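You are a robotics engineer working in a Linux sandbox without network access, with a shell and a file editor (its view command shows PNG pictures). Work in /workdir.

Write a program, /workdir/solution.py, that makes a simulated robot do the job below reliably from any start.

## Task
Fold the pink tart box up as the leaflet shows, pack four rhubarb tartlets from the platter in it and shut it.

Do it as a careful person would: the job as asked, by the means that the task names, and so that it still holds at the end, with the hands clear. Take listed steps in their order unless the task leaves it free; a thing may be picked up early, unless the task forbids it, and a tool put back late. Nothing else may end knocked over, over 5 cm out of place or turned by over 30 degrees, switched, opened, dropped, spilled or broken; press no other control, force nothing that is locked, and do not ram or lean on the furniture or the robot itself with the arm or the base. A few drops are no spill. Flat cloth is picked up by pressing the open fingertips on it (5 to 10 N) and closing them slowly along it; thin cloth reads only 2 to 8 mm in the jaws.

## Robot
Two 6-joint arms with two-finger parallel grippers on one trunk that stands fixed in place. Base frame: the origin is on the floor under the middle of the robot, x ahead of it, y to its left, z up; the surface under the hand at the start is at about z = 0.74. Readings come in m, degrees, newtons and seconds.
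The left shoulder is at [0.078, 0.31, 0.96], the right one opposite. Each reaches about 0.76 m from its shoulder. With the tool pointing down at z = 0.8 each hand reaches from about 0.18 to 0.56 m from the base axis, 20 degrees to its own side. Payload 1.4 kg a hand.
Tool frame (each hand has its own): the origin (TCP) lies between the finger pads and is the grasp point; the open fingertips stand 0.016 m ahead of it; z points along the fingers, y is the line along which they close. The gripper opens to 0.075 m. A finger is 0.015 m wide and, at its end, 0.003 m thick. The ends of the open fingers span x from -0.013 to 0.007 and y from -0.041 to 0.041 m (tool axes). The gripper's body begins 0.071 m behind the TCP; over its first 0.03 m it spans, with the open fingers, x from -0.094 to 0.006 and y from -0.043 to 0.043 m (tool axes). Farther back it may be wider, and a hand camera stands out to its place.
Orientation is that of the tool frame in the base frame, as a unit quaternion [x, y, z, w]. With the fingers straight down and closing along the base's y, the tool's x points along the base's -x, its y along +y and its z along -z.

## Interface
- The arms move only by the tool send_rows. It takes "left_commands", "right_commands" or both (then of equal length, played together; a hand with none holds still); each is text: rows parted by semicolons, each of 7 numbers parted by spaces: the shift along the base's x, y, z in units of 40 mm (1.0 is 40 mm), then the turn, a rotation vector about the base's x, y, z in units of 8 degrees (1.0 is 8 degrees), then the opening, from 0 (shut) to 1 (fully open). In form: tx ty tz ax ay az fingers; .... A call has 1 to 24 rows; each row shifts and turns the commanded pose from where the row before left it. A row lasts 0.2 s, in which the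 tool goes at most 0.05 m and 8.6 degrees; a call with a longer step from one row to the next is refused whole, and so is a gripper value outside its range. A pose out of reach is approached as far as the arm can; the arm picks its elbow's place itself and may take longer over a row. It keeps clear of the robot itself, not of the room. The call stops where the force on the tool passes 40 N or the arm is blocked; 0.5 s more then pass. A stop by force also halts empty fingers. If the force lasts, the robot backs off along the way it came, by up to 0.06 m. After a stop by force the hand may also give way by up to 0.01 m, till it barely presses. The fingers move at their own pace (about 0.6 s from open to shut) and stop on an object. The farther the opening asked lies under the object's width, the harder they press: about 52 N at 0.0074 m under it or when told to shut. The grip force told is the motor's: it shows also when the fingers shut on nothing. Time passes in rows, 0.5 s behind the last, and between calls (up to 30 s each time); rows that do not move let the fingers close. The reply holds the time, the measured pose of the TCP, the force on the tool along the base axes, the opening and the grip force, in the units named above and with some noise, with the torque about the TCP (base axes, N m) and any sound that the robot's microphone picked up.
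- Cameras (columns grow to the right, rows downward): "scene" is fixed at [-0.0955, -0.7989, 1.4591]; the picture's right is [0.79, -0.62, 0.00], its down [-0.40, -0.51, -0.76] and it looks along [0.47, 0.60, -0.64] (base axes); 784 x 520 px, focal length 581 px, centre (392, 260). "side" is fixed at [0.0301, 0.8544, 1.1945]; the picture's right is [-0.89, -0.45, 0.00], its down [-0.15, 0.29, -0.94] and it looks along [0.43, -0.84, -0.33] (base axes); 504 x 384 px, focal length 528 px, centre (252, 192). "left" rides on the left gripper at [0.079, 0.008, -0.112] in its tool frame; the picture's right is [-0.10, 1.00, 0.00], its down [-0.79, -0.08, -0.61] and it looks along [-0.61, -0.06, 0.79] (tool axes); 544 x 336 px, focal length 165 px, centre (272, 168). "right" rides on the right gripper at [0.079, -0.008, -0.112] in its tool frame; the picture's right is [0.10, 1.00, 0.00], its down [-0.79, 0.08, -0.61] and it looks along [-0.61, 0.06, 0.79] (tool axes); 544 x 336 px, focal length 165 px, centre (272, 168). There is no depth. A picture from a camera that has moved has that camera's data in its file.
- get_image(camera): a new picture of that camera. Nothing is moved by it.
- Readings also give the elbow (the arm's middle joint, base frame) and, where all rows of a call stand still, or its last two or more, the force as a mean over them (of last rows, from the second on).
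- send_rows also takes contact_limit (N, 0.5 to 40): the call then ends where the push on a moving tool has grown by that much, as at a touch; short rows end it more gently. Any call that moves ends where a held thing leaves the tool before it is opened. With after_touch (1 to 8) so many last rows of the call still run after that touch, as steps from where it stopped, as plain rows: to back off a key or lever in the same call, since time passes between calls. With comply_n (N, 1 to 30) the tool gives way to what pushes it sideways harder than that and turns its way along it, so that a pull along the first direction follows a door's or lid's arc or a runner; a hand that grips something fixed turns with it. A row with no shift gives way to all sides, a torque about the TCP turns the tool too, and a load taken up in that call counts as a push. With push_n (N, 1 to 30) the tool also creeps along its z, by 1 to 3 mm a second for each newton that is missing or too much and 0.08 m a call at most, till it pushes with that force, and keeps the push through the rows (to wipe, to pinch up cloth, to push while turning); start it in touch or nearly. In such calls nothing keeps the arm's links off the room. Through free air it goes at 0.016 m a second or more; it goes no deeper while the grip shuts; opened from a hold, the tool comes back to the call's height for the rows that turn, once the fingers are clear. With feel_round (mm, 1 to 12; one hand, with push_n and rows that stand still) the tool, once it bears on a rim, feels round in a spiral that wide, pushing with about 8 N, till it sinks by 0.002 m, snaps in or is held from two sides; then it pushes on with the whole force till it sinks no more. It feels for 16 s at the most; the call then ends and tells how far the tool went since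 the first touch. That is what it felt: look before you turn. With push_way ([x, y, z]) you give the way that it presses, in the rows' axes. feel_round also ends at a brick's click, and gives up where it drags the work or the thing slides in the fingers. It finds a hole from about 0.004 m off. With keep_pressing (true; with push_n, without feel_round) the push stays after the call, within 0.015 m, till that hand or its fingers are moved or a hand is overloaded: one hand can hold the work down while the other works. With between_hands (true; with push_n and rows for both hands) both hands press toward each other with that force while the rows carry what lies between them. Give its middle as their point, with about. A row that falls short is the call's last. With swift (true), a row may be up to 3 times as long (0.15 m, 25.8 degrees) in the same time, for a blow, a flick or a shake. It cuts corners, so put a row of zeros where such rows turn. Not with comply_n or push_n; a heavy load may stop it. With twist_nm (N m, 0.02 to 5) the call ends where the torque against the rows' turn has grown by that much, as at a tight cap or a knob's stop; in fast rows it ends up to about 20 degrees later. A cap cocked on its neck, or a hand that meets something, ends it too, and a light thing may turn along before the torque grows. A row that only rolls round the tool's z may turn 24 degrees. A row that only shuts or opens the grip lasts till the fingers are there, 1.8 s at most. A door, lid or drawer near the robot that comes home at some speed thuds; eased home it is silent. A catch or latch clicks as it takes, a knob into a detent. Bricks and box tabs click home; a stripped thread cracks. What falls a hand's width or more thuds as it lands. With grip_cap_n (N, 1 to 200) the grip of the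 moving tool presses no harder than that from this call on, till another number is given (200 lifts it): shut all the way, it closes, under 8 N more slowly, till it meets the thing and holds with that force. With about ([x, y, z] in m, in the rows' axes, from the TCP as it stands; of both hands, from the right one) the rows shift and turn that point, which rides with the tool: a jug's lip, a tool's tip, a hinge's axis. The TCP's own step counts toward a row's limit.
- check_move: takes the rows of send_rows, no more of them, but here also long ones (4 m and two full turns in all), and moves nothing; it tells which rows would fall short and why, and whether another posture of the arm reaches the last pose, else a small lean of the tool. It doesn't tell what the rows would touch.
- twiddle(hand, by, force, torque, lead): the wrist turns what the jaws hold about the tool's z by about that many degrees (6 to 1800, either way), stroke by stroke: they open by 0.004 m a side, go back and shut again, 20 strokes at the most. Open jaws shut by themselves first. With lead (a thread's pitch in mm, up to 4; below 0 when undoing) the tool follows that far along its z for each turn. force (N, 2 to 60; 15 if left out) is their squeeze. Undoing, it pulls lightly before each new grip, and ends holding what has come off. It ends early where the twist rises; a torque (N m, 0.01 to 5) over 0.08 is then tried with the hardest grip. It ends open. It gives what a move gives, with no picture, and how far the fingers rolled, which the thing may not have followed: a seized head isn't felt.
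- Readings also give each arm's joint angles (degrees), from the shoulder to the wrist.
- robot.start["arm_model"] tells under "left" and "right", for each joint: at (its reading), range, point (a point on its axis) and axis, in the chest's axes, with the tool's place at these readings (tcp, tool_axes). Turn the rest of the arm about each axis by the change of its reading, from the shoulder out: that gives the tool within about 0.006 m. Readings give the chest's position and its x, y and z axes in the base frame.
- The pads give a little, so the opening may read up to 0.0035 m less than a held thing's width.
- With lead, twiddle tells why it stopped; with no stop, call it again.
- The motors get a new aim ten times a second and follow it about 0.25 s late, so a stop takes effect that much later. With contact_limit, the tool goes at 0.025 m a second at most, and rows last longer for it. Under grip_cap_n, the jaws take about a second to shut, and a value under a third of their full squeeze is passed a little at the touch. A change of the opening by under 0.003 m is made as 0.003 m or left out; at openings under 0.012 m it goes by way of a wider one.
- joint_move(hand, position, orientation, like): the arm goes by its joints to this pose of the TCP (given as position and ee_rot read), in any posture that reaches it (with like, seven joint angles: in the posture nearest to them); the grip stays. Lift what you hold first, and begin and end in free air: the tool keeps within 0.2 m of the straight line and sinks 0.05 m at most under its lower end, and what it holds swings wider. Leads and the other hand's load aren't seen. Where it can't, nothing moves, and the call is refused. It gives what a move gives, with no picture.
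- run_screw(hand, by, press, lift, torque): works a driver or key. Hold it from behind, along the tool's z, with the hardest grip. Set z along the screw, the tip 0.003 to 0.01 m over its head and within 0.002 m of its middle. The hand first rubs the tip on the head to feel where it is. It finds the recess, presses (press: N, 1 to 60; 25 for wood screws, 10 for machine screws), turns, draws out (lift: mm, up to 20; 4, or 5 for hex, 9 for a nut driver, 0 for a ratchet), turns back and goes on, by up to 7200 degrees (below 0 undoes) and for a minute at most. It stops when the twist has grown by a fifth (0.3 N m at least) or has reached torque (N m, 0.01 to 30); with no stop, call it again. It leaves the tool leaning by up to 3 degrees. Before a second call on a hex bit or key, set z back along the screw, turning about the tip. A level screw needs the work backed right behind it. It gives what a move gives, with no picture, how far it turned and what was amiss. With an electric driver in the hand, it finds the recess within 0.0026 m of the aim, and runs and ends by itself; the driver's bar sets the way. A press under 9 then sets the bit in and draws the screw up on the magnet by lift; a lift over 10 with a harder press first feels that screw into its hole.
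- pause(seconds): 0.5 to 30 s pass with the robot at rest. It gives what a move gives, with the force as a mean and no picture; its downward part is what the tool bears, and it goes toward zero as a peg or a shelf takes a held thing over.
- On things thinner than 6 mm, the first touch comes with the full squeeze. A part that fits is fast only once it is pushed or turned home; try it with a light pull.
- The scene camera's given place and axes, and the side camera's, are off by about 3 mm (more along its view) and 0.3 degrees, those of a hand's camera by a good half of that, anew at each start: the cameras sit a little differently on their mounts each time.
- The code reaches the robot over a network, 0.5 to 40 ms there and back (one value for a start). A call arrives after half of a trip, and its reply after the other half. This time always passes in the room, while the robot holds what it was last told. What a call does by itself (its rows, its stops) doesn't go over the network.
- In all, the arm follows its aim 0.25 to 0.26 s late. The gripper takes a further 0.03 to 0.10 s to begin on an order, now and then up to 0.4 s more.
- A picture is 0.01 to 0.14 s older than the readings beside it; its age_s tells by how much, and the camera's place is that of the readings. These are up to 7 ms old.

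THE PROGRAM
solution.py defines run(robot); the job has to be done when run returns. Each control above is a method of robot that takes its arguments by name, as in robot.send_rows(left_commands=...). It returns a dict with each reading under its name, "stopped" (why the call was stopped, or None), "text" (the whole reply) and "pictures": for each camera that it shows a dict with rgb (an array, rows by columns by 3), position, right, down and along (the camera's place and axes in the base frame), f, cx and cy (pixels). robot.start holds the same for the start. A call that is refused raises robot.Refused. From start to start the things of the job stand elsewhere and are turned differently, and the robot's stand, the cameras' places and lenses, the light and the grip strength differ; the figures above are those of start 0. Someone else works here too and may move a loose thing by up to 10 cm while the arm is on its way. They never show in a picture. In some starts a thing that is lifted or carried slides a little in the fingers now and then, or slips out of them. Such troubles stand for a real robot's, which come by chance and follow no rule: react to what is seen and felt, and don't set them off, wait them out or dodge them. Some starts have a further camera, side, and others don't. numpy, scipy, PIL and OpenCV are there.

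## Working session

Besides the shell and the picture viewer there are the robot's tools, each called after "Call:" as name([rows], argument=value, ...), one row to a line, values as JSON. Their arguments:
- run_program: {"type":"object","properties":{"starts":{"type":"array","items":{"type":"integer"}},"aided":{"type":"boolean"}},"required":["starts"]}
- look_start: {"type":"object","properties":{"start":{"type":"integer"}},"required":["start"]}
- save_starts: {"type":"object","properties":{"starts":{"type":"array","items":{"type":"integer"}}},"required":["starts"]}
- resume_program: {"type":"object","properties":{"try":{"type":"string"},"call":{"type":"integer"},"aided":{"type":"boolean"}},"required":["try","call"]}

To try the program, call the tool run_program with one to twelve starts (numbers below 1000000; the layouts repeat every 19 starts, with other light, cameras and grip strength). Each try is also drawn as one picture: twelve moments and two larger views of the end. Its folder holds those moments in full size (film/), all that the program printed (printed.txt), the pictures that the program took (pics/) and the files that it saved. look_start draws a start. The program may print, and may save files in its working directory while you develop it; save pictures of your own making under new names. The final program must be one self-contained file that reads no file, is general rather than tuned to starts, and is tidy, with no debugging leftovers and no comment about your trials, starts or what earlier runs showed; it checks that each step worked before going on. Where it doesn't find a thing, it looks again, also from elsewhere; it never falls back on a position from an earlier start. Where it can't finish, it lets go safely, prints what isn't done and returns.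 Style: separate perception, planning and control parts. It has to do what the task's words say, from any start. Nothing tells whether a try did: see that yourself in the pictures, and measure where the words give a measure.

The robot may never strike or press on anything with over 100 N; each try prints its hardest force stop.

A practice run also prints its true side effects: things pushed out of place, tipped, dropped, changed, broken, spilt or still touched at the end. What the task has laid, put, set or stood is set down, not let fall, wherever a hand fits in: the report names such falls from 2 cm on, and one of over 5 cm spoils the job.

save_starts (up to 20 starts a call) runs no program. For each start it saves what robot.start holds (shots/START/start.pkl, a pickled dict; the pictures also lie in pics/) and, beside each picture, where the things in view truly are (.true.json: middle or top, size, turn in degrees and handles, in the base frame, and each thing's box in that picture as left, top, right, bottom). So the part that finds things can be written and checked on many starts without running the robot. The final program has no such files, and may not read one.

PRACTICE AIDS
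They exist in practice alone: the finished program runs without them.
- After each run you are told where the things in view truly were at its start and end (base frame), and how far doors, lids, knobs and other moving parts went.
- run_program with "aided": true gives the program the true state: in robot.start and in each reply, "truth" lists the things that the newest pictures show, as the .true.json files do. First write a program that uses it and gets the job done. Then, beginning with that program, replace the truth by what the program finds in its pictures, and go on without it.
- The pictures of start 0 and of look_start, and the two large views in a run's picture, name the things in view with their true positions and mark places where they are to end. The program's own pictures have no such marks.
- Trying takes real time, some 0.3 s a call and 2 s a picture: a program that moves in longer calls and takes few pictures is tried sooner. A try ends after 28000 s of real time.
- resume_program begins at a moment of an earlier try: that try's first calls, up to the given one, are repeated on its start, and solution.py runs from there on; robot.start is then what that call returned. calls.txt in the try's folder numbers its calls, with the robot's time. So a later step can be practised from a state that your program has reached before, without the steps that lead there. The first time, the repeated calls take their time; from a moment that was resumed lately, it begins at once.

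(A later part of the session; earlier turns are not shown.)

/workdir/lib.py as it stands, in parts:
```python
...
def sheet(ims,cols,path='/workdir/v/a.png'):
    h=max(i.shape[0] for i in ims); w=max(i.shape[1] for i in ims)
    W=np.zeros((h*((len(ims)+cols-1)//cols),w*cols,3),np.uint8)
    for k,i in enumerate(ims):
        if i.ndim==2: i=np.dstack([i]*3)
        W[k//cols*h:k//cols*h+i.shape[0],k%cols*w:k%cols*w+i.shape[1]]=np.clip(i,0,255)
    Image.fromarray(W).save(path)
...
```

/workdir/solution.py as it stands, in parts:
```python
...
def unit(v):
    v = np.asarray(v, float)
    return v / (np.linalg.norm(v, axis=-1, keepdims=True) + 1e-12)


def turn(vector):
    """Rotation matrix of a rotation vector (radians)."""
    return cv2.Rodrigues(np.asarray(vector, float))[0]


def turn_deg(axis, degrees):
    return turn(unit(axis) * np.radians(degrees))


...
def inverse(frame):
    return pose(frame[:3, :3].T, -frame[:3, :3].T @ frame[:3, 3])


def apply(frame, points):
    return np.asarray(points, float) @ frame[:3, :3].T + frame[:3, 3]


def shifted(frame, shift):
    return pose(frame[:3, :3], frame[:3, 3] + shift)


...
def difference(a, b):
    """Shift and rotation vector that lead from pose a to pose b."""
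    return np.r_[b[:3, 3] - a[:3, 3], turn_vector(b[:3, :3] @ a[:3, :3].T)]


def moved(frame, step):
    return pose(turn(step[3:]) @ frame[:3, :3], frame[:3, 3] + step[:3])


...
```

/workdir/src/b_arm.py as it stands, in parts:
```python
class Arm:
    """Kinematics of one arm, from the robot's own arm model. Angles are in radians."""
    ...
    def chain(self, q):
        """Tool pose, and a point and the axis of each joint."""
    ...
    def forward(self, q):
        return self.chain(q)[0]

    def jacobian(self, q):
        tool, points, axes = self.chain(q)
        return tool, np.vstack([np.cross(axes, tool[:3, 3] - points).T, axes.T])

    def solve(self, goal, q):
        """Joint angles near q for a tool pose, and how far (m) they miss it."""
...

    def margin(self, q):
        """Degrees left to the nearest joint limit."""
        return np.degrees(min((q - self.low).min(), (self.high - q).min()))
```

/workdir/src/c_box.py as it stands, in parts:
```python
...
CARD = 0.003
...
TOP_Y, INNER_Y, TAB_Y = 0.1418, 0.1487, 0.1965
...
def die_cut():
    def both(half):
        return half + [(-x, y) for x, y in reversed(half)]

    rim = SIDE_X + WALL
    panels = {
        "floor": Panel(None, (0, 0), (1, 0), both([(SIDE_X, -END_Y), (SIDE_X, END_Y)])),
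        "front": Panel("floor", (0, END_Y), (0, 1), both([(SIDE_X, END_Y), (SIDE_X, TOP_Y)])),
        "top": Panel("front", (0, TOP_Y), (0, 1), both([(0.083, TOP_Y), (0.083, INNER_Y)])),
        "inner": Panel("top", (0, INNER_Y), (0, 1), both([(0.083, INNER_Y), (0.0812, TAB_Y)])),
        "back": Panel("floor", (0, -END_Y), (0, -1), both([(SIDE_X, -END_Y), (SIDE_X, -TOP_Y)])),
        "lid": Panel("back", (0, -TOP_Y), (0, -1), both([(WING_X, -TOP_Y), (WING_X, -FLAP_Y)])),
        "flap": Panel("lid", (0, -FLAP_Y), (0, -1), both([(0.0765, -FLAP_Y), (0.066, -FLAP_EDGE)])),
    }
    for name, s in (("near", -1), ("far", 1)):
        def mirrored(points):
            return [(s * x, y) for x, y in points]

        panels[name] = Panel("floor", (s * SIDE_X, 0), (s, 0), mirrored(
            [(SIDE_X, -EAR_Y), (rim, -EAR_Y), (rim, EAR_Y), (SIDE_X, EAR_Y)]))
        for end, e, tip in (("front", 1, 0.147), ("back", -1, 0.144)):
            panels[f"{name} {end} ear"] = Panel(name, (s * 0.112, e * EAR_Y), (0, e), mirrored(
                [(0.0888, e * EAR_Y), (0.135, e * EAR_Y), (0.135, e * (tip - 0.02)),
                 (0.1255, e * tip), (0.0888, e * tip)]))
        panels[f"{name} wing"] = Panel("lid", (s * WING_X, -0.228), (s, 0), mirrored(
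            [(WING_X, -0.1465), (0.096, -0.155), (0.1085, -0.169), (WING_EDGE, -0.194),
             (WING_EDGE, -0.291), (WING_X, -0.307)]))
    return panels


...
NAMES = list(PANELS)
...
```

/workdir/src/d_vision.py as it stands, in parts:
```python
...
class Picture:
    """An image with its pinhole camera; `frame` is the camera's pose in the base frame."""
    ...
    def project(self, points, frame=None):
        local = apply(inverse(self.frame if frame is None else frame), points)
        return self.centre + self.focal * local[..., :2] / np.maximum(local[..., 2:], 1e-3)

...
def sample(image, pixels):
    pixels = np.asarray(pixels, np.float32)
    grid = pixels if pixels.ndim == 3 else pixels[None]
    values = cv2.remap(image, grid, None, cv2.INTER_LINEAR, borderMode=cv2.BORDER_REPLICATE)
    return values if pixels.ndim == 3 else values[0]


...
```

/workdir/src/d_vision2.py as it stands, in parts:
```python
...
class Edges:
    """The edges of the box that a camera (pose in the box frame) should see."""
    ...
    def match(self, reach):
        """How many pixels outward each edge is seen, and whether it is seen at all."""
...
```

```bash
cd /workdir; python3 - <<'E'
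s=open('src/b_arm.py').read()
s=s.replace('''    def margin(self, q):''','''    def weight_torques(self, q):
        """Rough torque (N m) of the arm's own weight on each joint."""
        tool, points, axes = self.chain(q)
        centres = [points[0], points[1:3].mean(0), points[2:4].mean(0), points[4],
                   points[5] - 0.03 * tool[:3, 2], points[5] + 0.05 * tool[:3, 2]]
        weights = np.array([0, 14, 10, 4.5, 4, 8.0])
        levers = [weights[j:] @ (centres[j:] - points[j]) for j in range(6)]
        return (axes * np.cross(levers, -Z)).sum(1)

    def margin(self, q):''')
open('src/b_arm.py','w').write(s)
s=open('src/c_box.py').read()
s=s.replace('0.147), ("back", -1, 0.144)','0.1472), ("back", -1, 0.1442)').replace('(0.0812, TAB_Y)','(0.0818, TAB_Y)').replace('(0.083, TOP_Y), (0.083, INNER_Y)','(0.0833, TOP_Y), (0.0833, INNER_Y)').replace('[(0.083, INNER_Y)','[(0.0833, INNER_Y)')
s=s.replace('(0.096, -0.155), (0.1085, -0.169)','(0.0963, -0.1548), (0.1089, -0.1687)')
open('src/c_box.py','w').write(s)
E
cat > src/d_vision3.py <<'E'
SIDES = ("left", "right")


def camera_mount(side):
    """Nominal pose of a hand camera in its tool frame."""
    s = 1 if side == "left" else -1
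    axes = [[-0.0974 * s, 0.9953, 0], [-0.787, -0.077 * s, -0.6121], [-0.6092, -0.0597 * s, 0.7908]]
    return pose(Rotation.from_matrix(np.array(axes).T).as_matrix(), [0.079, 0.0077 * s, -0.112])


def twist_map(axes, centre):
    """Twists about the origin for shifts along, and turns about, `axes` at `centre`."""
    return np.block([[axes, np.cross(centre, axes.T).T], [np.zeros((3, 3)), axes]])


class Tracker:
    """A Kalman filter over the box (place, creases) and the errors of arms and cameras."""
    PASSING = np.radians([0.1, 0.1, 0.1, 0.15, 0.15, 0.15])
    RESTING = np.array([0.0003, 0.002, 0.002])

    def __init__(self, arms):
        self.arms = arms
        rad = np.radians
        blocks = {"place": (0, [0.1, 0.1, 0.5]), "rest": (0, self.RESTING),
                  "creases": (0, np.full(len(NAMES), 1e-3))}
        for side in SIDES:
            blocks[side, "zero"] = 0, rad([0.7, 1.3, 1.3, 3, 2, 2.5])
            blocks[side, "play"] = rad([-0.17, -0.03, 0, -0.07, -0.12, 0]), rad([0.06] * 6)
            blocks[side, "sag"] = rad([0, 0.03, 0.03, 0.5, 0.5, 0]), rad([0.06] * 3 + [0.3] * 3)
            blocks[side, "passing"] = 0, self.PASSING
            blocks[side, "mount"] = 0, [0.0013] * 3 + [0.0025] * 3
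        for camera in ("scene", "side"):
            blocks[camera, "mount"] = 0, [0.003, 0.003, 0.006] + [0.005] * 3
        self.at, mean, spread = {}, [], []
        for key, (value, sigma) in blocks.items():
            self.at[key] = np.arange(len(mean), len(mean) + len(sigma))
            mean += list(np.broadcast_to(value, len(sigma)))
            spread += list(sigma)
        self.state, self.covariance = np.array(mean, float), np.diag(np.square(spread))

    def __getitem__(self, key):
        return self.state[self.at[key]]

    @property
    def box(self):
        (x, y, yaw), (z, roll, pitch) = self["place"], self["rest"]
        return pose(turn([roll, pitch, 0]) @ turn(Z * yaw), [x, y, TABLE + CARD / 2 + z])

    @property
    def angles(self):
        return dict(zip(NAMES, np.degrees(self["creases"])))

    def reset(self, index, value, sigma):
        self.state[index] = value
        self.covariance[index, :] = self.covariance[:, index] = 0
        self.covariance[index, index] = np.square(sigma)

    def expect_box(self, place=None, shift=0.003):
        """The box may have moved by about `shift`, from where it was or from `place`."""
        index = self.at["place"]
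        if place is not None:
            self.state[index] = place
        self.covariance[index, index] += np.square([shift, shift, 8 * shift])
        self.reset(self.at["rest"], 0, self.RESTING)

    def expect_crease(self, name, degrees=None, sigma=10):
        degrees = self.angles[name] if degrees is None else degrees
        self.reset(self.at["creases"][NAMES.index(name)], np.radians(degrees), np.radians(sigma))

    def crease_sigma(self, name):
        index = self.at["creases"][NAMES.index(name)]
        return np.degrees(np.sqrt(self.covariance[index, index]))

    def arm_moved(self, side, change):
        """What a picture told about an arm's passing error fades as the arm moves."""
        index = self.at[side, "passing"]
        keep = np.exp(-np.abs(change).max() / np.radians(25))
        self.state[index] *= keep
        self.covariance[index, :] *= keep
        self.covariance[:, index] *= keep
        self.covariance[index, index] += (1 - keep ** 2) * self.PASSING ** 2

    def joint_error(self, side, q, direction):
        """True joint angles less the motors' readings."""
        return (self[side, "zero"] + self[side, "passing"] + self[side, "play"] * direction
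                + self[side, "sag"] * self.arms[side].weight_torques(q))

    def camera(self, picture):
        """A picture's true camera pose, and its twist for each entry of the state."""
        name, slope = picture.name, np.zeros((6, len(self.state)))
        frame = picture.frame
        if name in SIDES:
            q, direction = picture.joints[name]
            tool, jac = self.arms[name].jacobian(q + self.joint_error(name, q, direction))
            jac = twist_map(np.eye(3), tool[:3, 3]) @ jac
            slope[:, self.at[name, "zero"]] = slope[:, self.at[name, "passing"]] = jac
            slope[:, self.at[name, "play"]] = jac * direction
            slope[:, self.at[name, "sag"]] = jac * self.arms[name].weight_torques(q)
            frame = tool @ camera_mount(name)
        mount = self[name, "mount"]
        frame = frame @ pose(turn(mount[3:]), mount[:3])
        slope[:, self.at[name, "mount"]] = twist_map(frame[:3, :3], frame[:3, 3])
        return frame, slope

    def view(self, picture):
        """The camera in the box frame, and the box's apparent twist for each entry."""
        frame, slope = self.camera(picture)
        box = self.box
        own = twist_map(np.eye(3), box[:3, 3])
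        slope = -slope
        slope[:, self.at["place"]], slope[:, self.at["rest"]] = own[:, [0, 1, 5]], own[:, 2:5]
        back = inverse(box)
        return back @ frame, twist_map(back[:3, :3], back[:3, 3]) @ slope

    def update(self, pictures, reaches=(16, 10, 6, 4, 3, 2), start=None):
        """Fit the model's edges to the pictures. Returns the share of edges that fit."""
        prior, information = self.state.copy(), np.linalg.inv(self.covariance)
        if start is not None:
            self.state = start.copy()
        for reach in reaches:
            slopes, offsets, expected = [], [], 0
            for picture in pictures:
                camera, slope = self.view(picture)
                edges = Edges(picture, camera, self.angles)
                if len(edges.pixels) == 0:
                    continue
                offset, found = edges.match(reach)
                twist, creases = edges.slopes()
                slope = twist @ slope
                slope[:, self.at["creases"]] = creases
                slopes.append(slope[found])
                offsets.append(offset[found])
                expected += edges.outline.sum()
            if not slopes:
                self.state = prior
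                return 0.0
            slope, offset = np.vstack(slopes), np.concatenate(offsets)
            step = np.zeros(len(prior))
            for scale in (2, 3, 4, 4):
                weight = 1 / (1 + ((offset - slope @ step) * scale / reach) ** 2) / (0.7 * reach)
                normal = information + (slope.T * weight) @ slope
                step = np.linalg.solve(
                    normal, (slope.T * weight) @ offset + information @ (prior - self.state))
            self.state = self.state + step
        self.covariance = np.linalg.inv(normal)
        return (np.abs(offset - slope @ step) < 1).sum() / max(expected, 1)


E
cat > src/f_control.py <<'E'
# =====================================================================================
# Control
# =====================================================================================

ROW_TIME = 0.2
FULL_OPEN = 0.075
STIFFNESS = np.array([80, 80, 80, 10, 10, 10.0])
WRIST_DELAY = np.array([0, 0, 0, 0.1, 0.1, 0.1])


class Hand:
    """One arm: its readings, its aim, and how far friction keeps each joint from its aim."""

    def __init__(self, side, tracker, reply):
        self.side, self.tracker, self.arm = side, tracker, tracker.arms[side]
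        self.motors, self.direction = None, np.zeros(6)
        self.read(reply)
        self.aim = self.motors.copy()
        self.lead = np.zeros(6)
        self.friction = np.radians([[0.27, 1.45, 0.95, 1.0, 0.95, 0.8]] * 2)
        self.opening = self.width
        self.goal = self.q

    def read(self, reply):
        side = self.side
        motors = np.radians(reply[f"{side}_joint angles"])[Arm.JOINTS]
        tool, jac = self.arm.jacobian(motors)
        rest = np.array(reply[f"{side}_position"]) - tool[:3, 3]
        motors += jac[:3].T @ np.linalg.solve(jac[:3] @ jac[:3].T + 0.04 * np.eye(3), rest)
        if self.motors is not None:
            change = motors - self.motors
            change[np.abs(change) < np.radians(0.12)] = 0
            self.direction = np.clip(self.direction + change / np.radians(0.2), -1, 1)
            self.tracker.arm_moved(side, change)
        self.motors = motors
        self.width = reply[f"{side}_gripper_width"]
        self.force = np.array(reply[f"{side}_ft_force"])

    @property
    def q(self):
        return self.motors + self.tracker.joint_error(self.side, self.motors, self.direction)

    @property
    def pose(self):
        return self.arm.forward(self.q)

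    def aims(self, path, pushes=None):
        """Motor aims that make the arm follow true joint angles and push with given forces."""
        result, before = [], self.goal
        for k, q in enumerate(path):
            change, before = q - before, q
            moving = np.abs(change) > np.radians(0.04)
            self.lead = np.where(moving, np.sign(change), self.lead)
            lead, load = self.lead, 0
            if pushes is not None and np.any(pushes[k]):
                tool, jac = self.arm.jacobian(q)
                load = jac.T @ np.r_[pushes[k], np.cross(TIP * tool[:3, 2], pushes[k])] / STIFFNESS
            drag = np.where(lead > 0, self.friction[0], self.friction[1]) * lead
            ahead = (path[k + 1] - q) / ROW_TIME * WRIST_DELAY if k + 1 < len(path) else 0
            result.append(q - self.tracker.joint_error(self.side, q, lead) + drag + load + ahead)
        self.goal = path[-1]
        return result

    def learn_friction(self):
        """After a free move, the distance of each joint from its aim is its friction."""
        lag = (self.aim - self.motors) * self.lead
        for j in np.flatnonzero(self.lead * self.direction > 0.5):
            row = 0 if self.lead[j] > 0 else 1
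            self.friction[row, j] = np.clip(lag[j], -0.003, np.radians(2.5))

    def rows(self, aims, openings):
        rows = []
        for aim, opening in zip(aims, openings):
            step = difference(self.arm.forward(self.aim), self.arm.forward(aim))
            values = [*step[:3] / 0.04, *np.degrees(step[3:]) / 8, min(1, opening / FULL_OPEN)]
            rows.append(" ".join(f"{v:.5f}" for v in values))
            self.aim, self.opening = aim, opening
        return ";".join(rows)


class Rig:
    """Both arms and the cameras."""

    def __init__(self, robot):
        self.robot = robot
        start = robot.start
        chest = pose(np.array(start["chest axes"]).T, np.round(start["chest position"], 3))
        self.tracker = Tracker({s: Arm(start["arm_model"][s], chest) for s in SIDES})
        self.hands = {side: Hand(side, self.tracker, start) for side in SIDES}
        self.reply = start

    def picture(self, name, data=None):
        data = data or self.robot.get_image(camera=name)["pictures"][name]
        picture = Picture(data)
        picture.name = name
        picture.joints = {s: (h.motors.copy(), h.direction.copy()) for s, h in self.hands.items()}
        picture.widths = {s: h.width for s, h in self.hands.items()}
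        return picture

    def send(self, hand, aims, opening=None, **options):
        """Send motor aims, one a row; long steps are split."""
        openings = np.broadcast_to(hand.opening if opening is None else opening, len(aims))
        steps, before = [], hand.aim
        for aim, width in zip(aims, openings):
            aim = np.clip(aim, hand.arm.low + 0.005, hand.arm.high - 0.005)
            step = difference(hand.arm.forward(before), hand.arm.forward(aim))
            count = 1 + int(max(np.linalg.norm(step[:3]) / 0.048, np.linalg.norm(step[3:]) / 0.145))
            steps += [(before + (aim - before) * (i + 1) / count, width) for i in range(count)]
            before = aim
        for first in range(0, len(steps), 24):
            rows = hand.rows(*zip(*steps[first:first + 24]))
            self.reply = self.robot.send_rows(**{f"{hand.side}_commands": rows}, **options)
            for each in self.hands.values():
                each.read(self.reply)
            if self.reply["stopped"]:
                print("stopped:", self.reply["stopped"])
                hand.aim, hand.goal = hand.motors.copy(), hand.q
                return False
        return True

    def follow(self, hand, path, opening=None, pushes=None, rest=0, **options):
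        aims = hand.aims(path, pushes)
        return self.send(hand, aims + aims[-1:] * rest, opening, **options)

    def settle(self, hand, goal, tolerance=0.0012, tries=4):
        """Work the tool in free air up to a pose, against the joints' friction."""
        for _ in range(tries):
            hand.learn_friction()
            error = difference(hand.pose, goal)
            if np.linalg.norm(error[:3]) < tolerance and np.linalg.norm(error[3:]) < 0.025:
                break
            target = hand.arm.solve(goal, hand.q)[0]
            close = np.abs(target - hand.q) < np.radians([0.05, 0.06, 0.08, 0.12, 0.12, 0.3])
            hand.goal = np.where(close, target, hand.q)
            self.follow(hand, [target], rest=1)
        hand.goal = hand.arm.solve(goal, hand.q)[0]


E
cat > src/e_plan.py <<'E'
# =====================================================================================
# Planning
# =====================================================================================

TIP = 0.016
DOWN = np.diag([-1.0, 1.0, -1.0])


def joint_path(arm, start, end, speed=1.0):
    """A smooth line in joint space, one posture a row."""
    frames = [arm.forward(start + (end - start) * t) for t in np.linspace(0, 1, 6)]
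    steps = np.array([difference(a, b) for a, b in zip(frames, frames[1:])])
    length = 5 * max(np.linalg.norm(steps[:, :3], axis=1).max() / 0.04,
                     np.linalg.norm(steps[:, 3:], axis=1).max() / 0.13) / speed
    pace = np.cumsum([0.5] + [1.0] * int(length) + [0.5, 0.2])
    return [start + (end - start) * t for t in pace / pace[-1]]


def line(start, end, step=0.01, degrees=6.0):
    """Tool poses on a straight line, without the first."""
    change = difference(start, end)
    count = 1 + int(max(np.linalg.norm(change[:3]) / step,
                        np.degrees(np.linalg.norm(change[3:])) / degrees))
    return [moved(start, change * (i + 1) / count) for i in range(count)]


def trace(arm, frames, q):
    """Joint angles along tool poses, and the worst miss."""
    path, worst = [], 0.0
    for frame in frames:
        q, miss = arm.solve(frame, q)
        path.append(q)
        worst = max(worst, miss)
    return path, worst


def tool_at(rotation, point, on_tool=(0, 0, TIP)):
    """The tool pose that puts a point of the tool on a point in space."""
    return pose(rotation, np.asarray(point) - rotation @ np.asarray(on_tool, float))


E
cat > exp/dev.py <<'E'
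import pickle, time, os
np.set_printoptions(precision=4,suppress=True,linewidth=200)
TN={'right side':'near','left side':'far','front wall':'front','wall top':'top','inner wall':'inner','back wall':'back','lid':'lid','lid flap':'flap',
    'right front ear':'near front ear','right back ear':'near back ear','left front ear':'far front ear','left back ear':'far back ear','right lid wing':'near wing','left lid wing':'far wing'}
SH={'near':'N','far':'F','front':'fr','top':'top','inner':'in','back':'bk','lid':'lid','flap':'flap','near front ear':'NF','near back ear':'NB','far front ear':'FF','far back ear':'FB','near wing':'NW','far wing':'FW'}
def truth_of(r):
    ang={}; box=None
    for t in r.get('truth') or []:
        if t['name'][14:] in TN and 'now' in t: ang[TN[t['name'][14:]]]=t['now']
        if t['name']=='pink tart box': box=[*t['centre'],(t['yaw']%360)-180,t['tilt']]
    return box,ang
def short(ang): return ' '.join(f'{SH[k]}={ang[k]:.0f}' for k in SH if k in ang and abs(ang[k])>0.6)
class Spy:
    def __init__(s,robot,n=0): s._r=robot; s.start=robot.start; s.Refused=robot.Refused; s.n=n; s.last=robot.start; s.t=0
    def __getattr__(s,k):
        f=getattr(s._r,k)
        def g(**kw):
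            s.n+=1; r=f(**kw); s.last=r; s.t=r.get('time_s',s.t)
            for kk,v in r.items():
                if not kk.startswith(('left_','right_','chest','left joints','right joints')) and kk not in('text','time_s','truth','pictures','taken') and v: print('   !',s.n,kk,v)
            return r
        return g
def checkpoint(rig,name,extra=None):
    r=rig.robot; rig.robot=None; rep=rig.reply; rig.reply=None
    pickle.dump((r.n,flat((rig,extra),{})),open(name+'.ck','wb')); rig.robot=r; rig.reply=rep
    print('CHECKPOINT',name,'call',r.n,'t',r.t)
def flat(o,seen):
    if isinstance(o,dict): return {k:flat(v,seen) for k,v in o.items()}
    if type(o) in (list,tuple): return type(o)(flat(v,seen) for v in o)
    if hasattr(o,'__dict__') and type(o).__name__ in globals():
        if id(o) in seen: return {'__ref':id(o)}
        seen[id(o)]=1
        return {'__cls':type(o).__name__,'__id':id(o),'d':flat(o.__dict__,seen)}
    return o
def unflat(o,seen):
    if isinstance(o,dict):
        if '__ref' in o: return seen[o['__ref']]
        if '__cls' in o:
            x=object.__new__(globals()[o['__cls']]); seen[o['__id']]=x; x.__dict__.update(unflat(o['d'],seen)); return x
        return {k:unflat(v,seen) for k,v in o.items()}
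    if type(o) in (list,tuple): return type(o)(unflat(v,seen) for v in o)
    return o
def restore(robot,path):
    n,f=pickle.load(open(path,'rb')); rig,extra=unflat(f,{})
    if robot: rig.robot=Spy(robot,n); rig.reply=robot.start
    return rig,extra
def snap(rig,name):
    p=rig.picture(name); d=rig.robot.last['pictures'][name]
    pickle.dump((name,d,p.joints,p.widths,truth_of(rig.robot.last),flat(rig.tracker,{})),open(f'p{rig.robot.n:04d}_{name}.pk','wb'))
    return p
def tipof(rig,h): return apply(inverse(rig.tracker.box)@h.pose,[0,0,TIP])*1e3
def tell(rig,tag,h=None):
    b,a=truth_of(rig.robot.last)
    print(rig.robot.n,tag,*(() if h is None else ('tip',tipof(rig,h).round(1),'F',h.force,'w',round(h.width*1e3,1))),b,short(a))
def tlook(rig,names,shift=0.003,reaches=(16,10,6,4,3,2)):
    ps=[]; tr=rig.tracker
    for n in names:
        ps.append(snap(rig,n))
        for k,v in truth_of(rig.robot.last)[1].items(): tr.expect_crease(k,v,0.5)
    tr.expect_box(shift=shift); f=tr.update(ps,reaches)
    print(rig.robot.n,'look',names,round(f,2),tr['place'][:2],np.degrees(tr['place'][2]).round(1),truth_of(rig.robot.last)[0],short(tr.angles))
def seed(h,T):
    d=T[:3,3]-h.arm.points[0]
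    return np.r_[np.arctan2(d[1],d[0])*h.arm.axes[0][2],np.radians([35,90,40,90,0])]
def jgo(rig,h,T,opening=None,settle=False):
    q,m=h.arm.solve(T,seed(h,T))
    if m>1e-3: raise RuntimeError(f'unreachable {m} {np.degrees(q)}')
    rig.follow(h,joint_path(h.arm,h.goal,q),opening,rest=1)
    if settle: rig.settle(h,T)
def lgo(rig,h,Ts,step=0.01,opening=None,push=None,rest=0,deg=6,**kw):
    if not isinstance(Ts,list): Ts=[Ts]
    fr=[]; a=h.arm.forward(h.goal)
    for T in Ts: fr+=line(a,T,step,deg); a=T
    path,m=trace(h.arm,fr,h.goal)
    if m>2e-3: raise RuntimeError(f'unreachable {m} {np.degrees(path[-1])}')
    rig.follow(h,path,opening,None if push is None else [np.array(push,float)]*len(path),rest=rest,**kw)
E
cat > exp/e2.py <<'E'
def run(robot):
    rig=Rig(Spy(robot)); tr=rig.tracker; L,R=rig.hands['left'],rig.hands['right']
    b,_=truth_of(robot.start); tr.reset(tr.at['place'],[b[0],b[1],np.radians(b[3])],[.01,.01,.05])
    print(tr.update([rig.picture(n,robot.start['pictures'][n]) for n in ('scene','side')]),tr['place'])
    for h,views in ((R,[(0,-0.05,.17,20,0),(0.03,-0.12,.12,-30,10),(0.0,-0.02,.10,80,0)]),(L,[(0,0.05,.17,-50,10),(0.03,0.03,.12,0,10),(0.0,0.0,.10,-100,20)])):
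        for i,(x,y,z,yaw,tilt) in enumerate(views):
            p=apply(tr.box,[x,y,z]); rad=unit((p-h.arm.points[0])*[1,1,0])
            T=pose(turn_deg(np.cross(rad,Z),tilt)@turn_deg(Z,yaw)@DOWN,p)
            jgo(rig,h,T); e0=difference(h.pose,T); n=rig.robot.n; rig.settle(h,T); before=h.pose
            print('err',e0[:3]*1e3,difference(h.pose,T)[:3]*1e3,rig.robot.n-n)
            tlook(rig,[h.side],0,(40,30,20,16,10,6,4,3,2) if i==0 else (16,10,6,4,3,2)); print('   corr',difference(before,h.pose)[:3]*1e3,np.degrees(tr[h.side,'zero']))
        if h is R: jgo(rig,R,pose(DOWN,[0.3,-0.3,0.9]))
    checkpoint(rig,'cal')
    # pictures of the right gripper
    jgo(rig,L,pose(turn_deg(Z,-90)@turn_deg(Y,-45)@DOWN,[0.36,0.03,0.95]))
    for yaw,op in ((0,.075),(90,.075),(90,0),(135,0),(0,0)):
        jgo(rig,R,pose(turn_deg(Z,yaw)@DOWN,[0.36,-0.10,0.83]),op); snap(rig,'left')
    jgo(rig,R,pose(DOWN,[0.3,-0.3,0.9]))
    # press with the left
    p=apply(tr.box,[0.02,0.07,0.0015]); rad=unit((p-L.arm.points[0])*[1,1,0])
    Rm=turn_deg(np.cross(rad,Z),40)@turn_deg(Z,-45)@DOWN
    T=tool_at(Rm,p); jgo(rig,L,shifted(T,.03*Z),0,True); tlook(rig,['left'],0)
    lgo(rig,L,shifted(T,.004*Z),.005,rest=1); tell(rig,'4mm',L)
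    for F in (0,2,4,6,8,12):
        lgo(rig,L,T,push=-F*Z,rest=3); tell(rig,f'F{F}',L); r=rig.reply
        print('    ',r['left_mean force'],r['left_ft_torque'],np.degrees(L.aim-L.motors),L.arm.jacobian(L.motors)[1].T@np.r_[r['left_mean force'],r['left_ft_torque']])
    before=L.pose; tlook(rig,['left'],0); print('   corr',difference(before,L.pose)[:3]*1e3)
    lgo(rig,L,T,push=-8*Z,rest=1)
    checkpoint(rig,'held')
E
cat > mk.sh <<'E'
#!/bin/sh
cd /workdir; cat src/*.py exp/dev.py exp/$1.py > solution.py; python3 -m py_compile solution.py
E
chmod +x mk.sh; ./mk.sh e2; echo "exec(open('/workdir/exp/dev.py').read())" >> lib.py
```

```text
(no output)
```

Call:
run_program(starts=[16], aided=true)

```text
start 16: the program ran to its end; ended at 78 s after 60 calls; force stops 0; side effects: pie box is still touched; picture: runs/004_start16/film.png
truly, at the start (base frame, m): pink tart box middle [0.365, -0.046, 0.741], turned -169.0 degrees; rhubarb tartlet middle [0.386, 0.232, 0.76], turned -79.0 degrees; pink tart box inside top [0.365, -0.047, 0.743], turned -169.0 degrees; rhubarb tartlet middle [0.37, 0.319, 0.76], turned -42.0 degrees; rhubarb tartlet middle [0.294, 0.215, 0.76], turned -5.0 degrees; rhubarb tartlet middle [0.278, 0.302, 0.76], turned 32.0 degrees; pink tart box right front ear middle [0.233, 0.049, 0.741], turned to -0.0 degrees (shut 90.0, open 0.0); pink tart box front wall middle [0.343, 0.069, 0.741], turned to -0.0 degrees (shut 90.0, open 0.0); pink tart box wall top middle [0.338, 0.097, 0.741], turned to -0.0 degrees (shut 90.0, open 0.0); pink tart box inner wall middle [0.333, 0.124, 0.741], turned to 0.0 degrees (shut 90.0, open 0.0); pink tart box right side middle [0.255, -0.066, 0.741], turned to 0.0 degrees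 (shut 90.0, open 0.0); platter middle [0.332, 0.267, 0.744], turned 101.0 degrees; pink tart box left front ear middle [0.453, 0.09, 0.741], turned to -0.0 degrees (shut 90.0, open 0.0); pink tart box left side middle [0.474, -0.025, 0.741], turned to 0.0 degrees (shut 90.0, open 0.0); pink tart box right back ear middle [0.276, -0.18, 0.741], turned to 0.0 degrees (shut 90.0, open 0.0); pink tart box back wall middle [0.386, -0.161, 0.741], turned to -0.0 degrees (shut 90.0, open 0.0)
truly, at the end (base frame, m): pink tart box middle [0.366, -0.047, 0.741], turned -170.0 degrees; rhubarb tartlet middle [0.386, 0.232, 0.76], turned -79.0 degrees; pink tart box inside top [0.366, -0.048, 0.743], turned -170.0 degrees; rhubarb tartlet middle [0.37, 0.319, 0.76], turned -42.0 degrees; rhubarb tartlet middle [0.294, 0.215, 0.76], turned -5.0 degrees; rhubarb tartlet middle [0.278, 0.302, 0.76], turned 32.0 degrees; pink tart box front wall middle [0.345, 0.068, 0.742], turned to 0.0 degrees (shut 90.0, open 0.0); pink tart box wall top middle [0.34, 0.096, 0.742], turned to -0.0 degrees (shut 90.0, open 0.0); pink tart box inner wall middle [0.335, 0.123, 0.742], turned to -0.0 degrees (shut 90.0, open 0.0); pink tart box left front ear middle [0.454, 0.089, 0.742], turned to 0.0 degrees (shut 90.0, open 0.0); pink tart box left side middle [0.476, -0.027, 0.742], turned to 0.0 degrees (shut 90.0, open 0.0); pink tart box right front ear middle [0.235, 0.049, 0.742], turned to 0.0 degrees (shut 90.0, open 0.0); pink tart box right side middle [0.256, -0.067, 0.742], turned to 0.0 degrees (shut 90.0, open 0.0); pink tart box right lid wing middle [0.308, -0.293, 0.742], turned to 0.0 degrees (shut 90.0, open 0.0); pink tart box back wall middle [0.387, -0.162, 0.741],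 turned to -0.0 degrees (shut 90.0, open 0.0); pink tart box lid middle [0.407, -0.271, 0.741], turned to 0.0 degrees (shut 90.0, open 0.0)
truly, parts that move: pink tart box right front ear turns from 90 (shut) to 0 (open) degrees: -0 at the start, -0 to -0 on the way, 0 at the end; pink tart box front wall turns from 90 (shut) to 0 (open) degrees: -0 at the start, -0 to -0 on the way, 0 at the end; pink tart box wall top turns from 90 (shut) to 0 (open) degrees: -0 at the start, -0 to -0 on the way, -0 at the end; pink tart box inner wall turns from 90 (shut) to 0 (open) degrees: 0 at the start, 0 to 0 on the way, -0 at the end; pink tart box right side turns from 90 (shut) to 0 (open) degrees: 0 at the start, 0 to 0 on the way, 0 at the end; pink tart box left front ear turns from 90 (shut) to 0 (open) degrees: -0 at the start, -0 to -0 on the way, 0 at the end; pink tart box left side turns from 90 (shut) to 0 (open) degrees: 0 at the start, 0 to 0 on the way, 0 at the end; pink tart box right back ear turns from 90 (shut) to 0 (open) degrees: 0 at the start, 0 to 0 on the way, 0 at the end
669] [-0.6737  0.445   0.5347] 3
24 look ['left'] 0.51 [ 0.3668 -0.0434] 10.5 [0.365, -0.046, 0.741, 11.0, 0] 
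   corr [-3.2793 18.2395 -3.3099] [-0.6586  0.9208 -0.803   4.2009  2.3442  1.4497]
err [ 2.6546 -1.1532 -2.9079] [ 1.4331 -1.1562  2.9485] 4
30 look ['left'] 0.78 [ 0.3637 -0.0424] 10.5 [0.365, -0.046, 0.741, 11.0, 0] 
   corr [3.5617 1.824  2.4247] [-1.6165  1.5937 -2.3216  5.6387  0.9403  0.5493]
err [ 0.3706 -2.503   5.9994] [ 0.923  -1.4388  0.9234] 4
36 look ['left'] 0.61 [ 0.3627 -0.042 ] 10.5 [0.365, -0.046, 0.741, 11.0, 0] 
   corr [ 2.0186  1.9655 -0.5852] [-2.0411  1.5628 -2.3065  5.5972  0.5204  0.0273]
CHECKPOINT cal call 36 t 44.8
   ! 44 right hand out of reach, approached as far as the arm can row 1 (row 1: the arm would meet the other arm; short by 0.004 m and 6.0 degrees)
51 look ['left'] 0.62 [ 0.3612 -0.0429] 10.6 [0.365, -0.046, 0.741, 11.0, 0] 
52 4mm tip [21.1 71.4  5.4] F [ 0.4 -0.3  1.8] w 0.0 [0.365, -0.046, 0.742, 11.0, 0] 
53 F0 tip [22.8 69.6  4.7] F [-0.9  0.1  4. ] w 0.0 [0.366, -0.047, 0.741, 10.0, 0] 
     [-0.7, 0.39, 3.84] [0.02, 0.07, -0.02] [-0.3886  1.7628  0.3223 -0.7055  1.0924  0.567 ] [ 0.0986 -1.3176 -0.6544 -0.3486 -0.057   0.0117]
54 F2 tip [22.1 69.4  4.2] F [-2.3  0.6  5.4] w 0.0 [0.366, -0.047, 0.741, 10.0, 0] 
     [-1.28, 0.11, 5.97] [0.05, 0.06, -0.06] [-0.4209  2.2552  0.6622  0.8322  1.1651  0.4897] [ 0.3889 -2.1056 -1.1197 -0.6024 -0.1625 -0.0138]
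55 F4 tip [21.4 69.2  3.6] F [-1.9 -0.1  8.8] w 0.0 [0.366, -0.047, 0.741, 10.0, 0] 
     [-1.59, 0.21, 8.01] [0.04, 0.08, -0.03] [-0.4678  2.7218  1.035   2.338   1.2095  0.3178] [ 0.4169 -2.8506 -1.5369 -0.8345 -0.1746  0.0254]
56 F6 tip [20.8 69.1  3. ] F [-1.6  0.  10. ] w 0.0 [0.366, -0.047, 0.741, 10.0, 0] 
     [-1.4, -0.27, 9.42] [0.03, 0.03, -0.01] [-0.5209  3.1825  1.3647  3.9245  1.2951  0.2351] [ 0.4897 -3.5355 -2.1486 -1.1743 -0.1791  0.0266]
57 F8 tip [19.9 69.   2.3] F [-1.1 -0.7 11.5] w 0.0 [0.366, -0.047, 0.741, 10.0, 0] 
     [-1.37, -0.9, 10.94] [0.03, 0.01, -0.02] [-0.6175  3.6425  1.5643  5.7415  1.259   0.1584] [ 0.6823 -4.2311 -2.7531 -1.5027 -0.2484  0.0259]
58 F12 tip [18.4 69.3  0.9] F [-1.3 -0.5 14.6] w 0.0 [0.366, -0.047, 0.741, 10.0, 0] 
     [-1.09, -0.77, 14.03] [0.02, 0.03, 0.01] [-0.7155  4.6045  2.2711  8.5383  1.4876  0.0044] [ 0.5319 -5.4473 -3.5943 -1.9517 -0.1973  0.0473]
59 look ['left'] 0.51 [ 0.3608 -0.0414] 10.6 [0.366, -0.047, 0.741, 10.0, 0] F=-1
   corr [0.6086 0.5259 3.7517]
CHECKPOINT held call 60 t 78.2
```

```bash
cd /workdir; head -12 runs/004_start16/printed.txt; tail -3 runs/004_start16/calls.txt; cat >> lib.py <<'E'
def loadpic(f):
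    name,d,j,w,truth,tr=pickle.load(open(f,'rb')); p=Picture(d); p.name=name; p.joints=j; p.widths=w; p.truth=truth
    return p,unflat(tr,{})
def toolpose(tr,p,side):
    q,d=p.joints[side]; return tr.arms[side].forward(q+tr.joint_error(side,q,d))
E
cat > t6.py <<'E'
from lib import *
ims=[]
for n in (39,41,43,45,47):
    p,tr=loadpic(f'runs/004_start16/p{n:04d}_left.pk'); cam=tr.camera(p)[0]; T=toolpose(tr,p,'right')
    # virtual camera looking at the gripper, aligned to tool axes
    eye=apply(inverse(T),cam[:3,3]); print(eye)
    u,v=np.meshgrid(np.arange(-0.12,0.12,0.0004),np.arange(-0.2,0.04,0.0004))
    P=np.dstack([u,0*u+np.sign(eye[1])*p.widths['right']/2,v]) if abs(eye[1])>abs(eye[0]) else np.dstack([0*u,u,v])
    im=sample(p.rgb,p.project(apply(T,P),cam)); im=(255*(im/255)**0.55).astype('u1')
    for k in range(0,600,50): im[k,::3]=(0,255,0); im[::3,k]=(0,255,0)
    cv2.circle(im,(300,500),4,(255,0,0)); ims.append(im)
sheet(ims+[p.rgb],3)
E
python3 t6.py
```

```text
0.9203252032520325 [ 0.3638 -0.0437  0.1816]
err [1.6165 1.3417 5.6614] [-1.6148 -0.5776 -3.5958] 4
6 look ['right'] 0.83 [ 0.3659 -0.0424] 10.4 [0.365, -0.046, 0.741, 11.0, 0] 
   corr [6.3494 4.8154 1.9061] [ 0.2185 -0.7695  0.6378 -2.4572  0.2973  0.0869]
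err [-1.2838 -0.5111 -3.9098] [3.7458 0.9652 2.116 ] 4
12 look ['right'] 0.79 [ 0.3671 -0.044 ] 10.5 [0.365, -0.046, 0.741, 11.0, 0] 
   corr [-1.7167  0.2725 -0.2077] [ 0.4303 -1.3008  1.5058 -3.144   0.6177  0.4494]
err [1.3373 1.1545 0.2691] [-1.3058 -1.581  -1.0373] 4
18 look ['right'] 0.7 [ 0.3685 -0.0447] 10.5 [0.365, -0.046, 0.741, 11.0, 0] 
   corr [ 0.2842  2.1632 -0.513 ] [ 0.7249 -0.9942  0.7079 -2.6449  0.9254  0.6795]
err [ 1.6691 -1.4061  2.0669] [-0.6737  0.445   0.5347] 3
24 look ['left'] 0.51 [ 0.3668 -0.0434] 10.5 [0.365, -0.046, 0.741, 11.0, 0] 
58 77.2 s send_rows
59 77.2 s get_image
60 78.2 s send_rows
[-0.0101  0.2646 -0.1458]
[-0.2712  0.0178 -0.1423]
[-0.2714  0.0177 -0.1425]
[-0.2715  0.0166 -0.1425]
[ 0.1943  0.1844 -0.1615]
```

View /workdir/v/a.png

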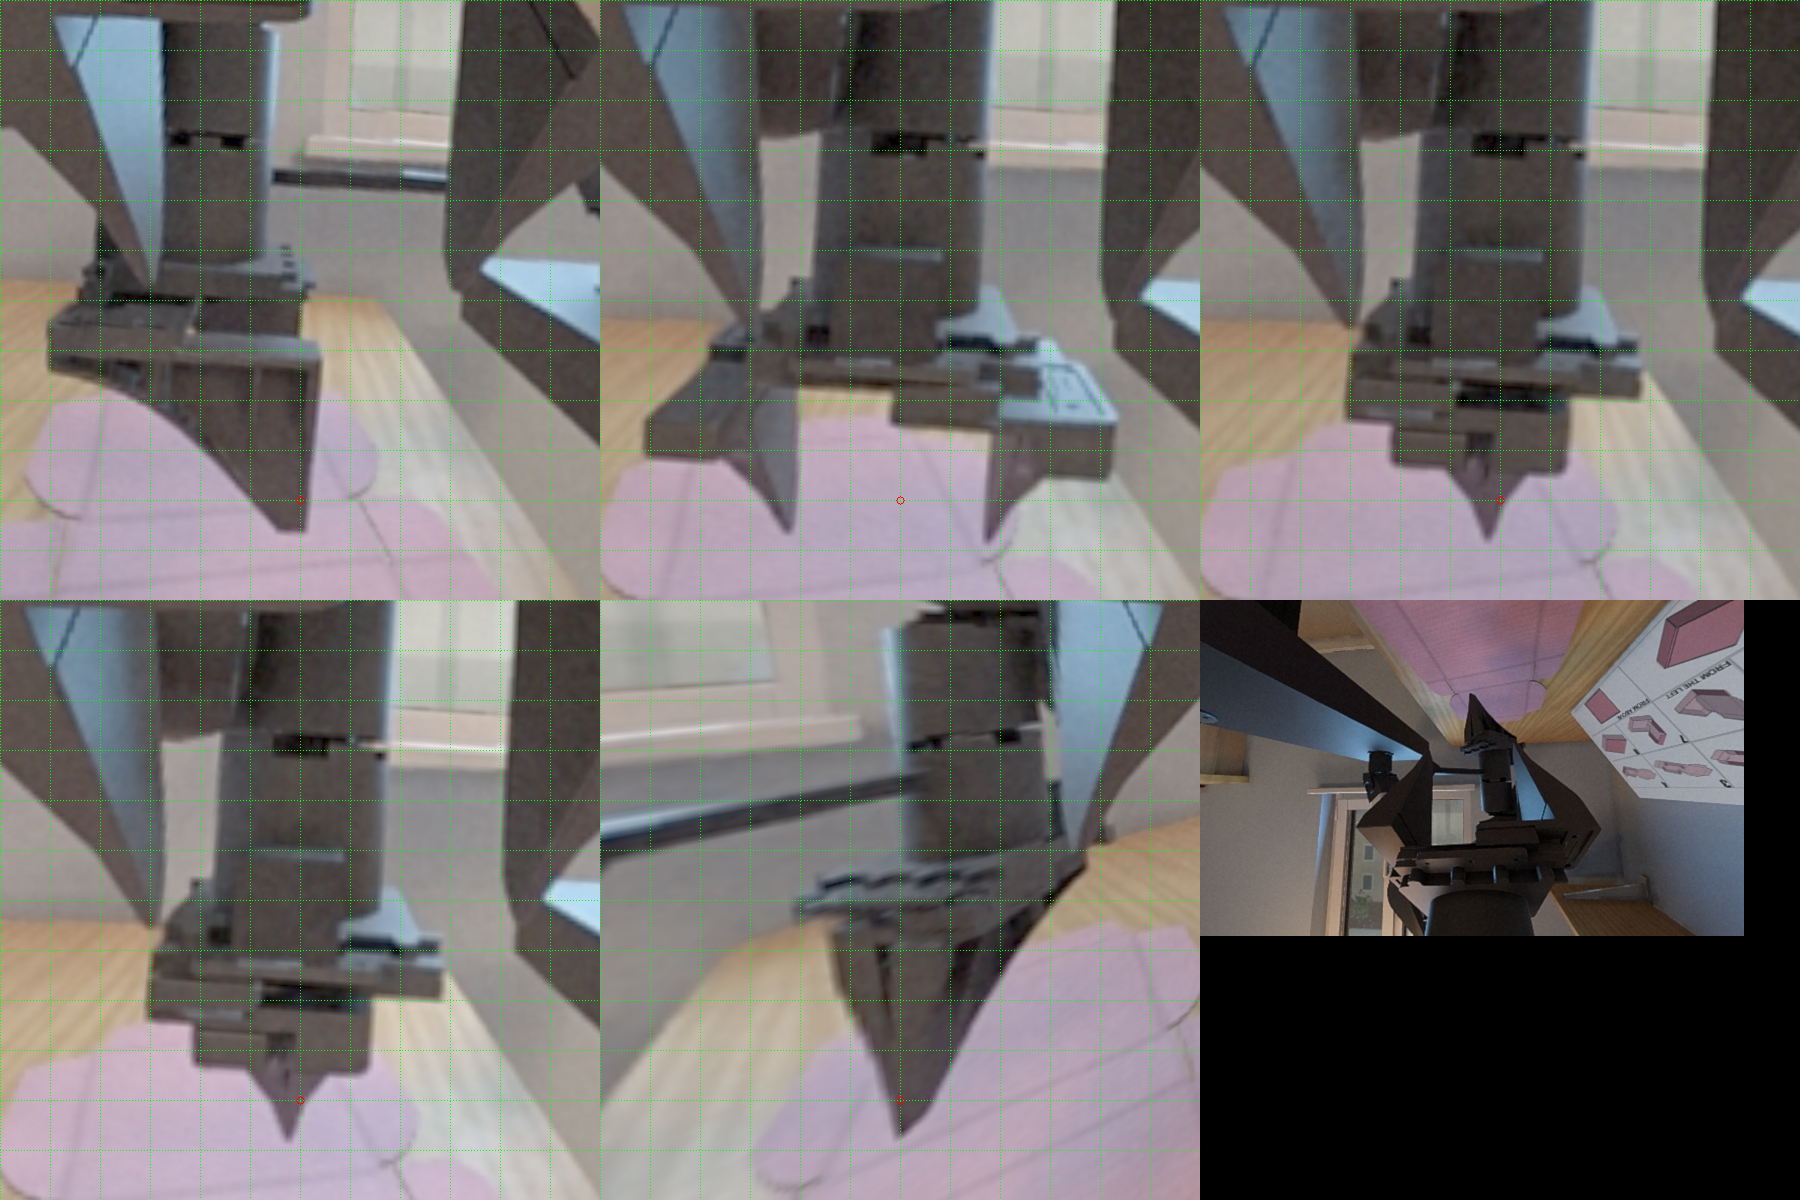

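```bash
cd /workdir; cat > exp/e3.py <<'E'
def run(robot):
    rig,_=restore(robot,'/workdir/runs/004_start16/cal.ck'); tr=rig.tracker; L,R=rig.hands['left'],rig.hands['right']
    jgo(rig,R,pose(DOWN,[0.42,-0.3,0.82]))
    a0=R.aim.copy(); f=open('joints.txt','w')
    def to(seq):
        rig.send(R,[a0+np.radians(d)*np.array([1,1,-1,1,1,1]) for d in seq]); print(np.round(seq[-3:],2),len(seq),np.round(np.degrees(R.motors-a0)*[1,1,-1,1,1,1],2),file=f)
    to([0]); to([0]*5); to([0]*10)
    for d in np.arange(.4,4.5,.4): to([d,d])
    to([4.4]*5); to([4.4]*10)
    for d in np.arange(4,-.5,-.4): to([d,d])
    to([2.8]*2); to([2.8]*2);to([-.4]*2); to([-.4]*2)
    to(list(np.linspace(0,6,20))); to([6]*3); to(list(np.linspace(6,0,4))); to([0]*3); to(list(np.linspace(0,6,4))); to([6]*3); to(list(np.linspace(6,0,20))); to([0]*3)
    # dither
    for c in (2,3,2.5,2.7):
        to([c+a*(-1)**i for i,a in enumerate(np.linspace(2.5,0,10))])
    f.close()
E
./mk.sh e3
```

```text
(no output)
```

Call:
resume_program(try="runs/004_start16", call=36)

```text
start 16: the program ran to its end; ended at 107 s after 45 calls; force stops 0; side effects: none; picture: runs/005_start16/film.png
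truly, at the start (base frame, m): pink tart box middle [0.365, -0.046, 0.741], turned -169.0 degrees; rhubarb tartlet middle [0.386, 0.232, 0.76], turned -79.0 degrees; pink tart box inside top [0.365, -0.047, 0.743], turned -169.0 degrees; rhubarb tartlet middle [0.37, 0.319, 0.76], turned -42.0 degrees; rhubarb tartlet middle [0.294, 0.215, 0.76], turned -5.0 degrees; rhubarb tartlet middle [0.278, 0.302, 0.76], turned 32.0 degrees; pink tart box right front ear middle [0.233, 0.049, 0.741], turned to -0.0 degrees (shut 90.0, open 0.0); pink tart box front wall middle [0.343, 0.069, 0.741], turned to -0.0 degrees (shut 90.0, open 0.0); pink tart box wall top middle [0.338, 0.097, 0.741], turned to -0.0 degrees (shut 90.0, open 0.0); pink tart box inner wall middle [0.333, 0.124, 0.741], turned to 0.0 degrees (shut 90.0, open 0.0); pink tart box right side middle [0.255, -0.066, 0.741], turned to 0.0 degrees (shut 90.0, open 0.0); platter middle [0.332, 0.267, 0.744], turned 101.0 degrees; pink tart box left front ear middle [0.453, 0.09, 0.741], turned to -0.0 degrees (shut 90.0, open 0.0); pink tart box left side middle [0.474, -0.025, 0.741], turned to 0.0 degrees (shut 90.0, open 0.0); pink tart box right back ear middle [0.276, -0.18, 0.741], turned to 0.0 degrees (shut 90.0, open 0.0); pink tart box back wall middle [0.386, -0.161, 0.741], turned to -0.0 degrees (shut 90.0, open 0.0)
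truly, at the end (base frame, m): pink tart box middle [0.365, -0.046, 0.741], turned -169.0 degrees; rhubarb tartlet middle [0.386, 0.232, 0.76], turned -79.0 degrees; pink tart box inside top [0.365, -0.047, 0.743], turned -169.0 degrees; rhubarb tartlet middle [0.37, 0.319, 0.76], turned -42.0 degrees; rhubarb tartlet middle [0.294, 0.215, 0.76], turned -5.0 degrees; rhubarb tartlet middle [0.278, 0.302, 0.76], turned 32.0 degrees; pink tart box lid middle [0.406, -0.27, 0.741], turned to 0.0 degrees (shut 90.0, open 0.0); pink tart box lid flap middle [0.426, -0.375, 0.741], turned to 0.0 degrees (shut 90.0, open 0.0); pink tart box left lid wing middle [0.507, -0.255, 0.741], turned to 0.0 degrees (shut 90.0, open 0.0); pink tart box right lid wing middle [0.307, -0.292, 0.741], turned to 0.0 degrees (shut 90.0, open 0.0); pink tart box left side middle [0.474, -0.025, 0.741], turned to 0.0 degrees (shut 90.0, open 0.0); pink tart box front wall middle [0.343, 0.069, 0.741], turned to -0.0 degrees (shut 90.0, open 0.0); pink tart box right side middle [0.255, -0.066, 0.741], turned to 0.0 degrees (shut 90.0, open 0.0); pink tart box back wall middle [0.386, -0.161, 0.741], turned to -0.0 degrees (shut 90.0, open 0.0); pink tart box wall top middle [0.338, 0.097, 0.741], turned to -0.0 degrees (shut 90.0, open 0.0); pink tart box left front ear middle [0.453, 0.09, 0.741], turned to -0.0 degrees (shut 90.0, open 0.0)
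truly, parts that move: pink tart box right front ear turns from 90 (shut) to 0 (open) degrees: -0 at the start, -0 to -0 on the way, -0 at the end; pink tart box front wall turns from 90 (shut) to 0 (open) degrees: -0 at the start, -0 to -0 on the way, -0 at the end; pink tart box wall top turns from 90 (shut) to 0 (open) degrees: -0 at the start, -0 to -0 on the way, -0 at the end; pink tart box inner wall turns from 90 (shut) to 0 (open) degrees: 0 at the start, 0 to 0 on the way, 0 at the end; pink tart box right side turns from 90 (shut) to 0 (open) degrees: 0 at the start, 0 to 0 on the way, 0 at the end; pink tart box left front ear turns from 90 (shut) to 0 (open) degrees: -0 at the start, -0 to -0 on the way, -0 at the end; pink tart box left side turns from 90 (shut) to 0 (open) degrees: 0 at the start, 0 to 0 on the way, 0 at the end; pink tart box right back ear turns from 90 (shut) to 0 (open) degrees: 0 at the start, 0 to 0 on the way, 0 at the end
```

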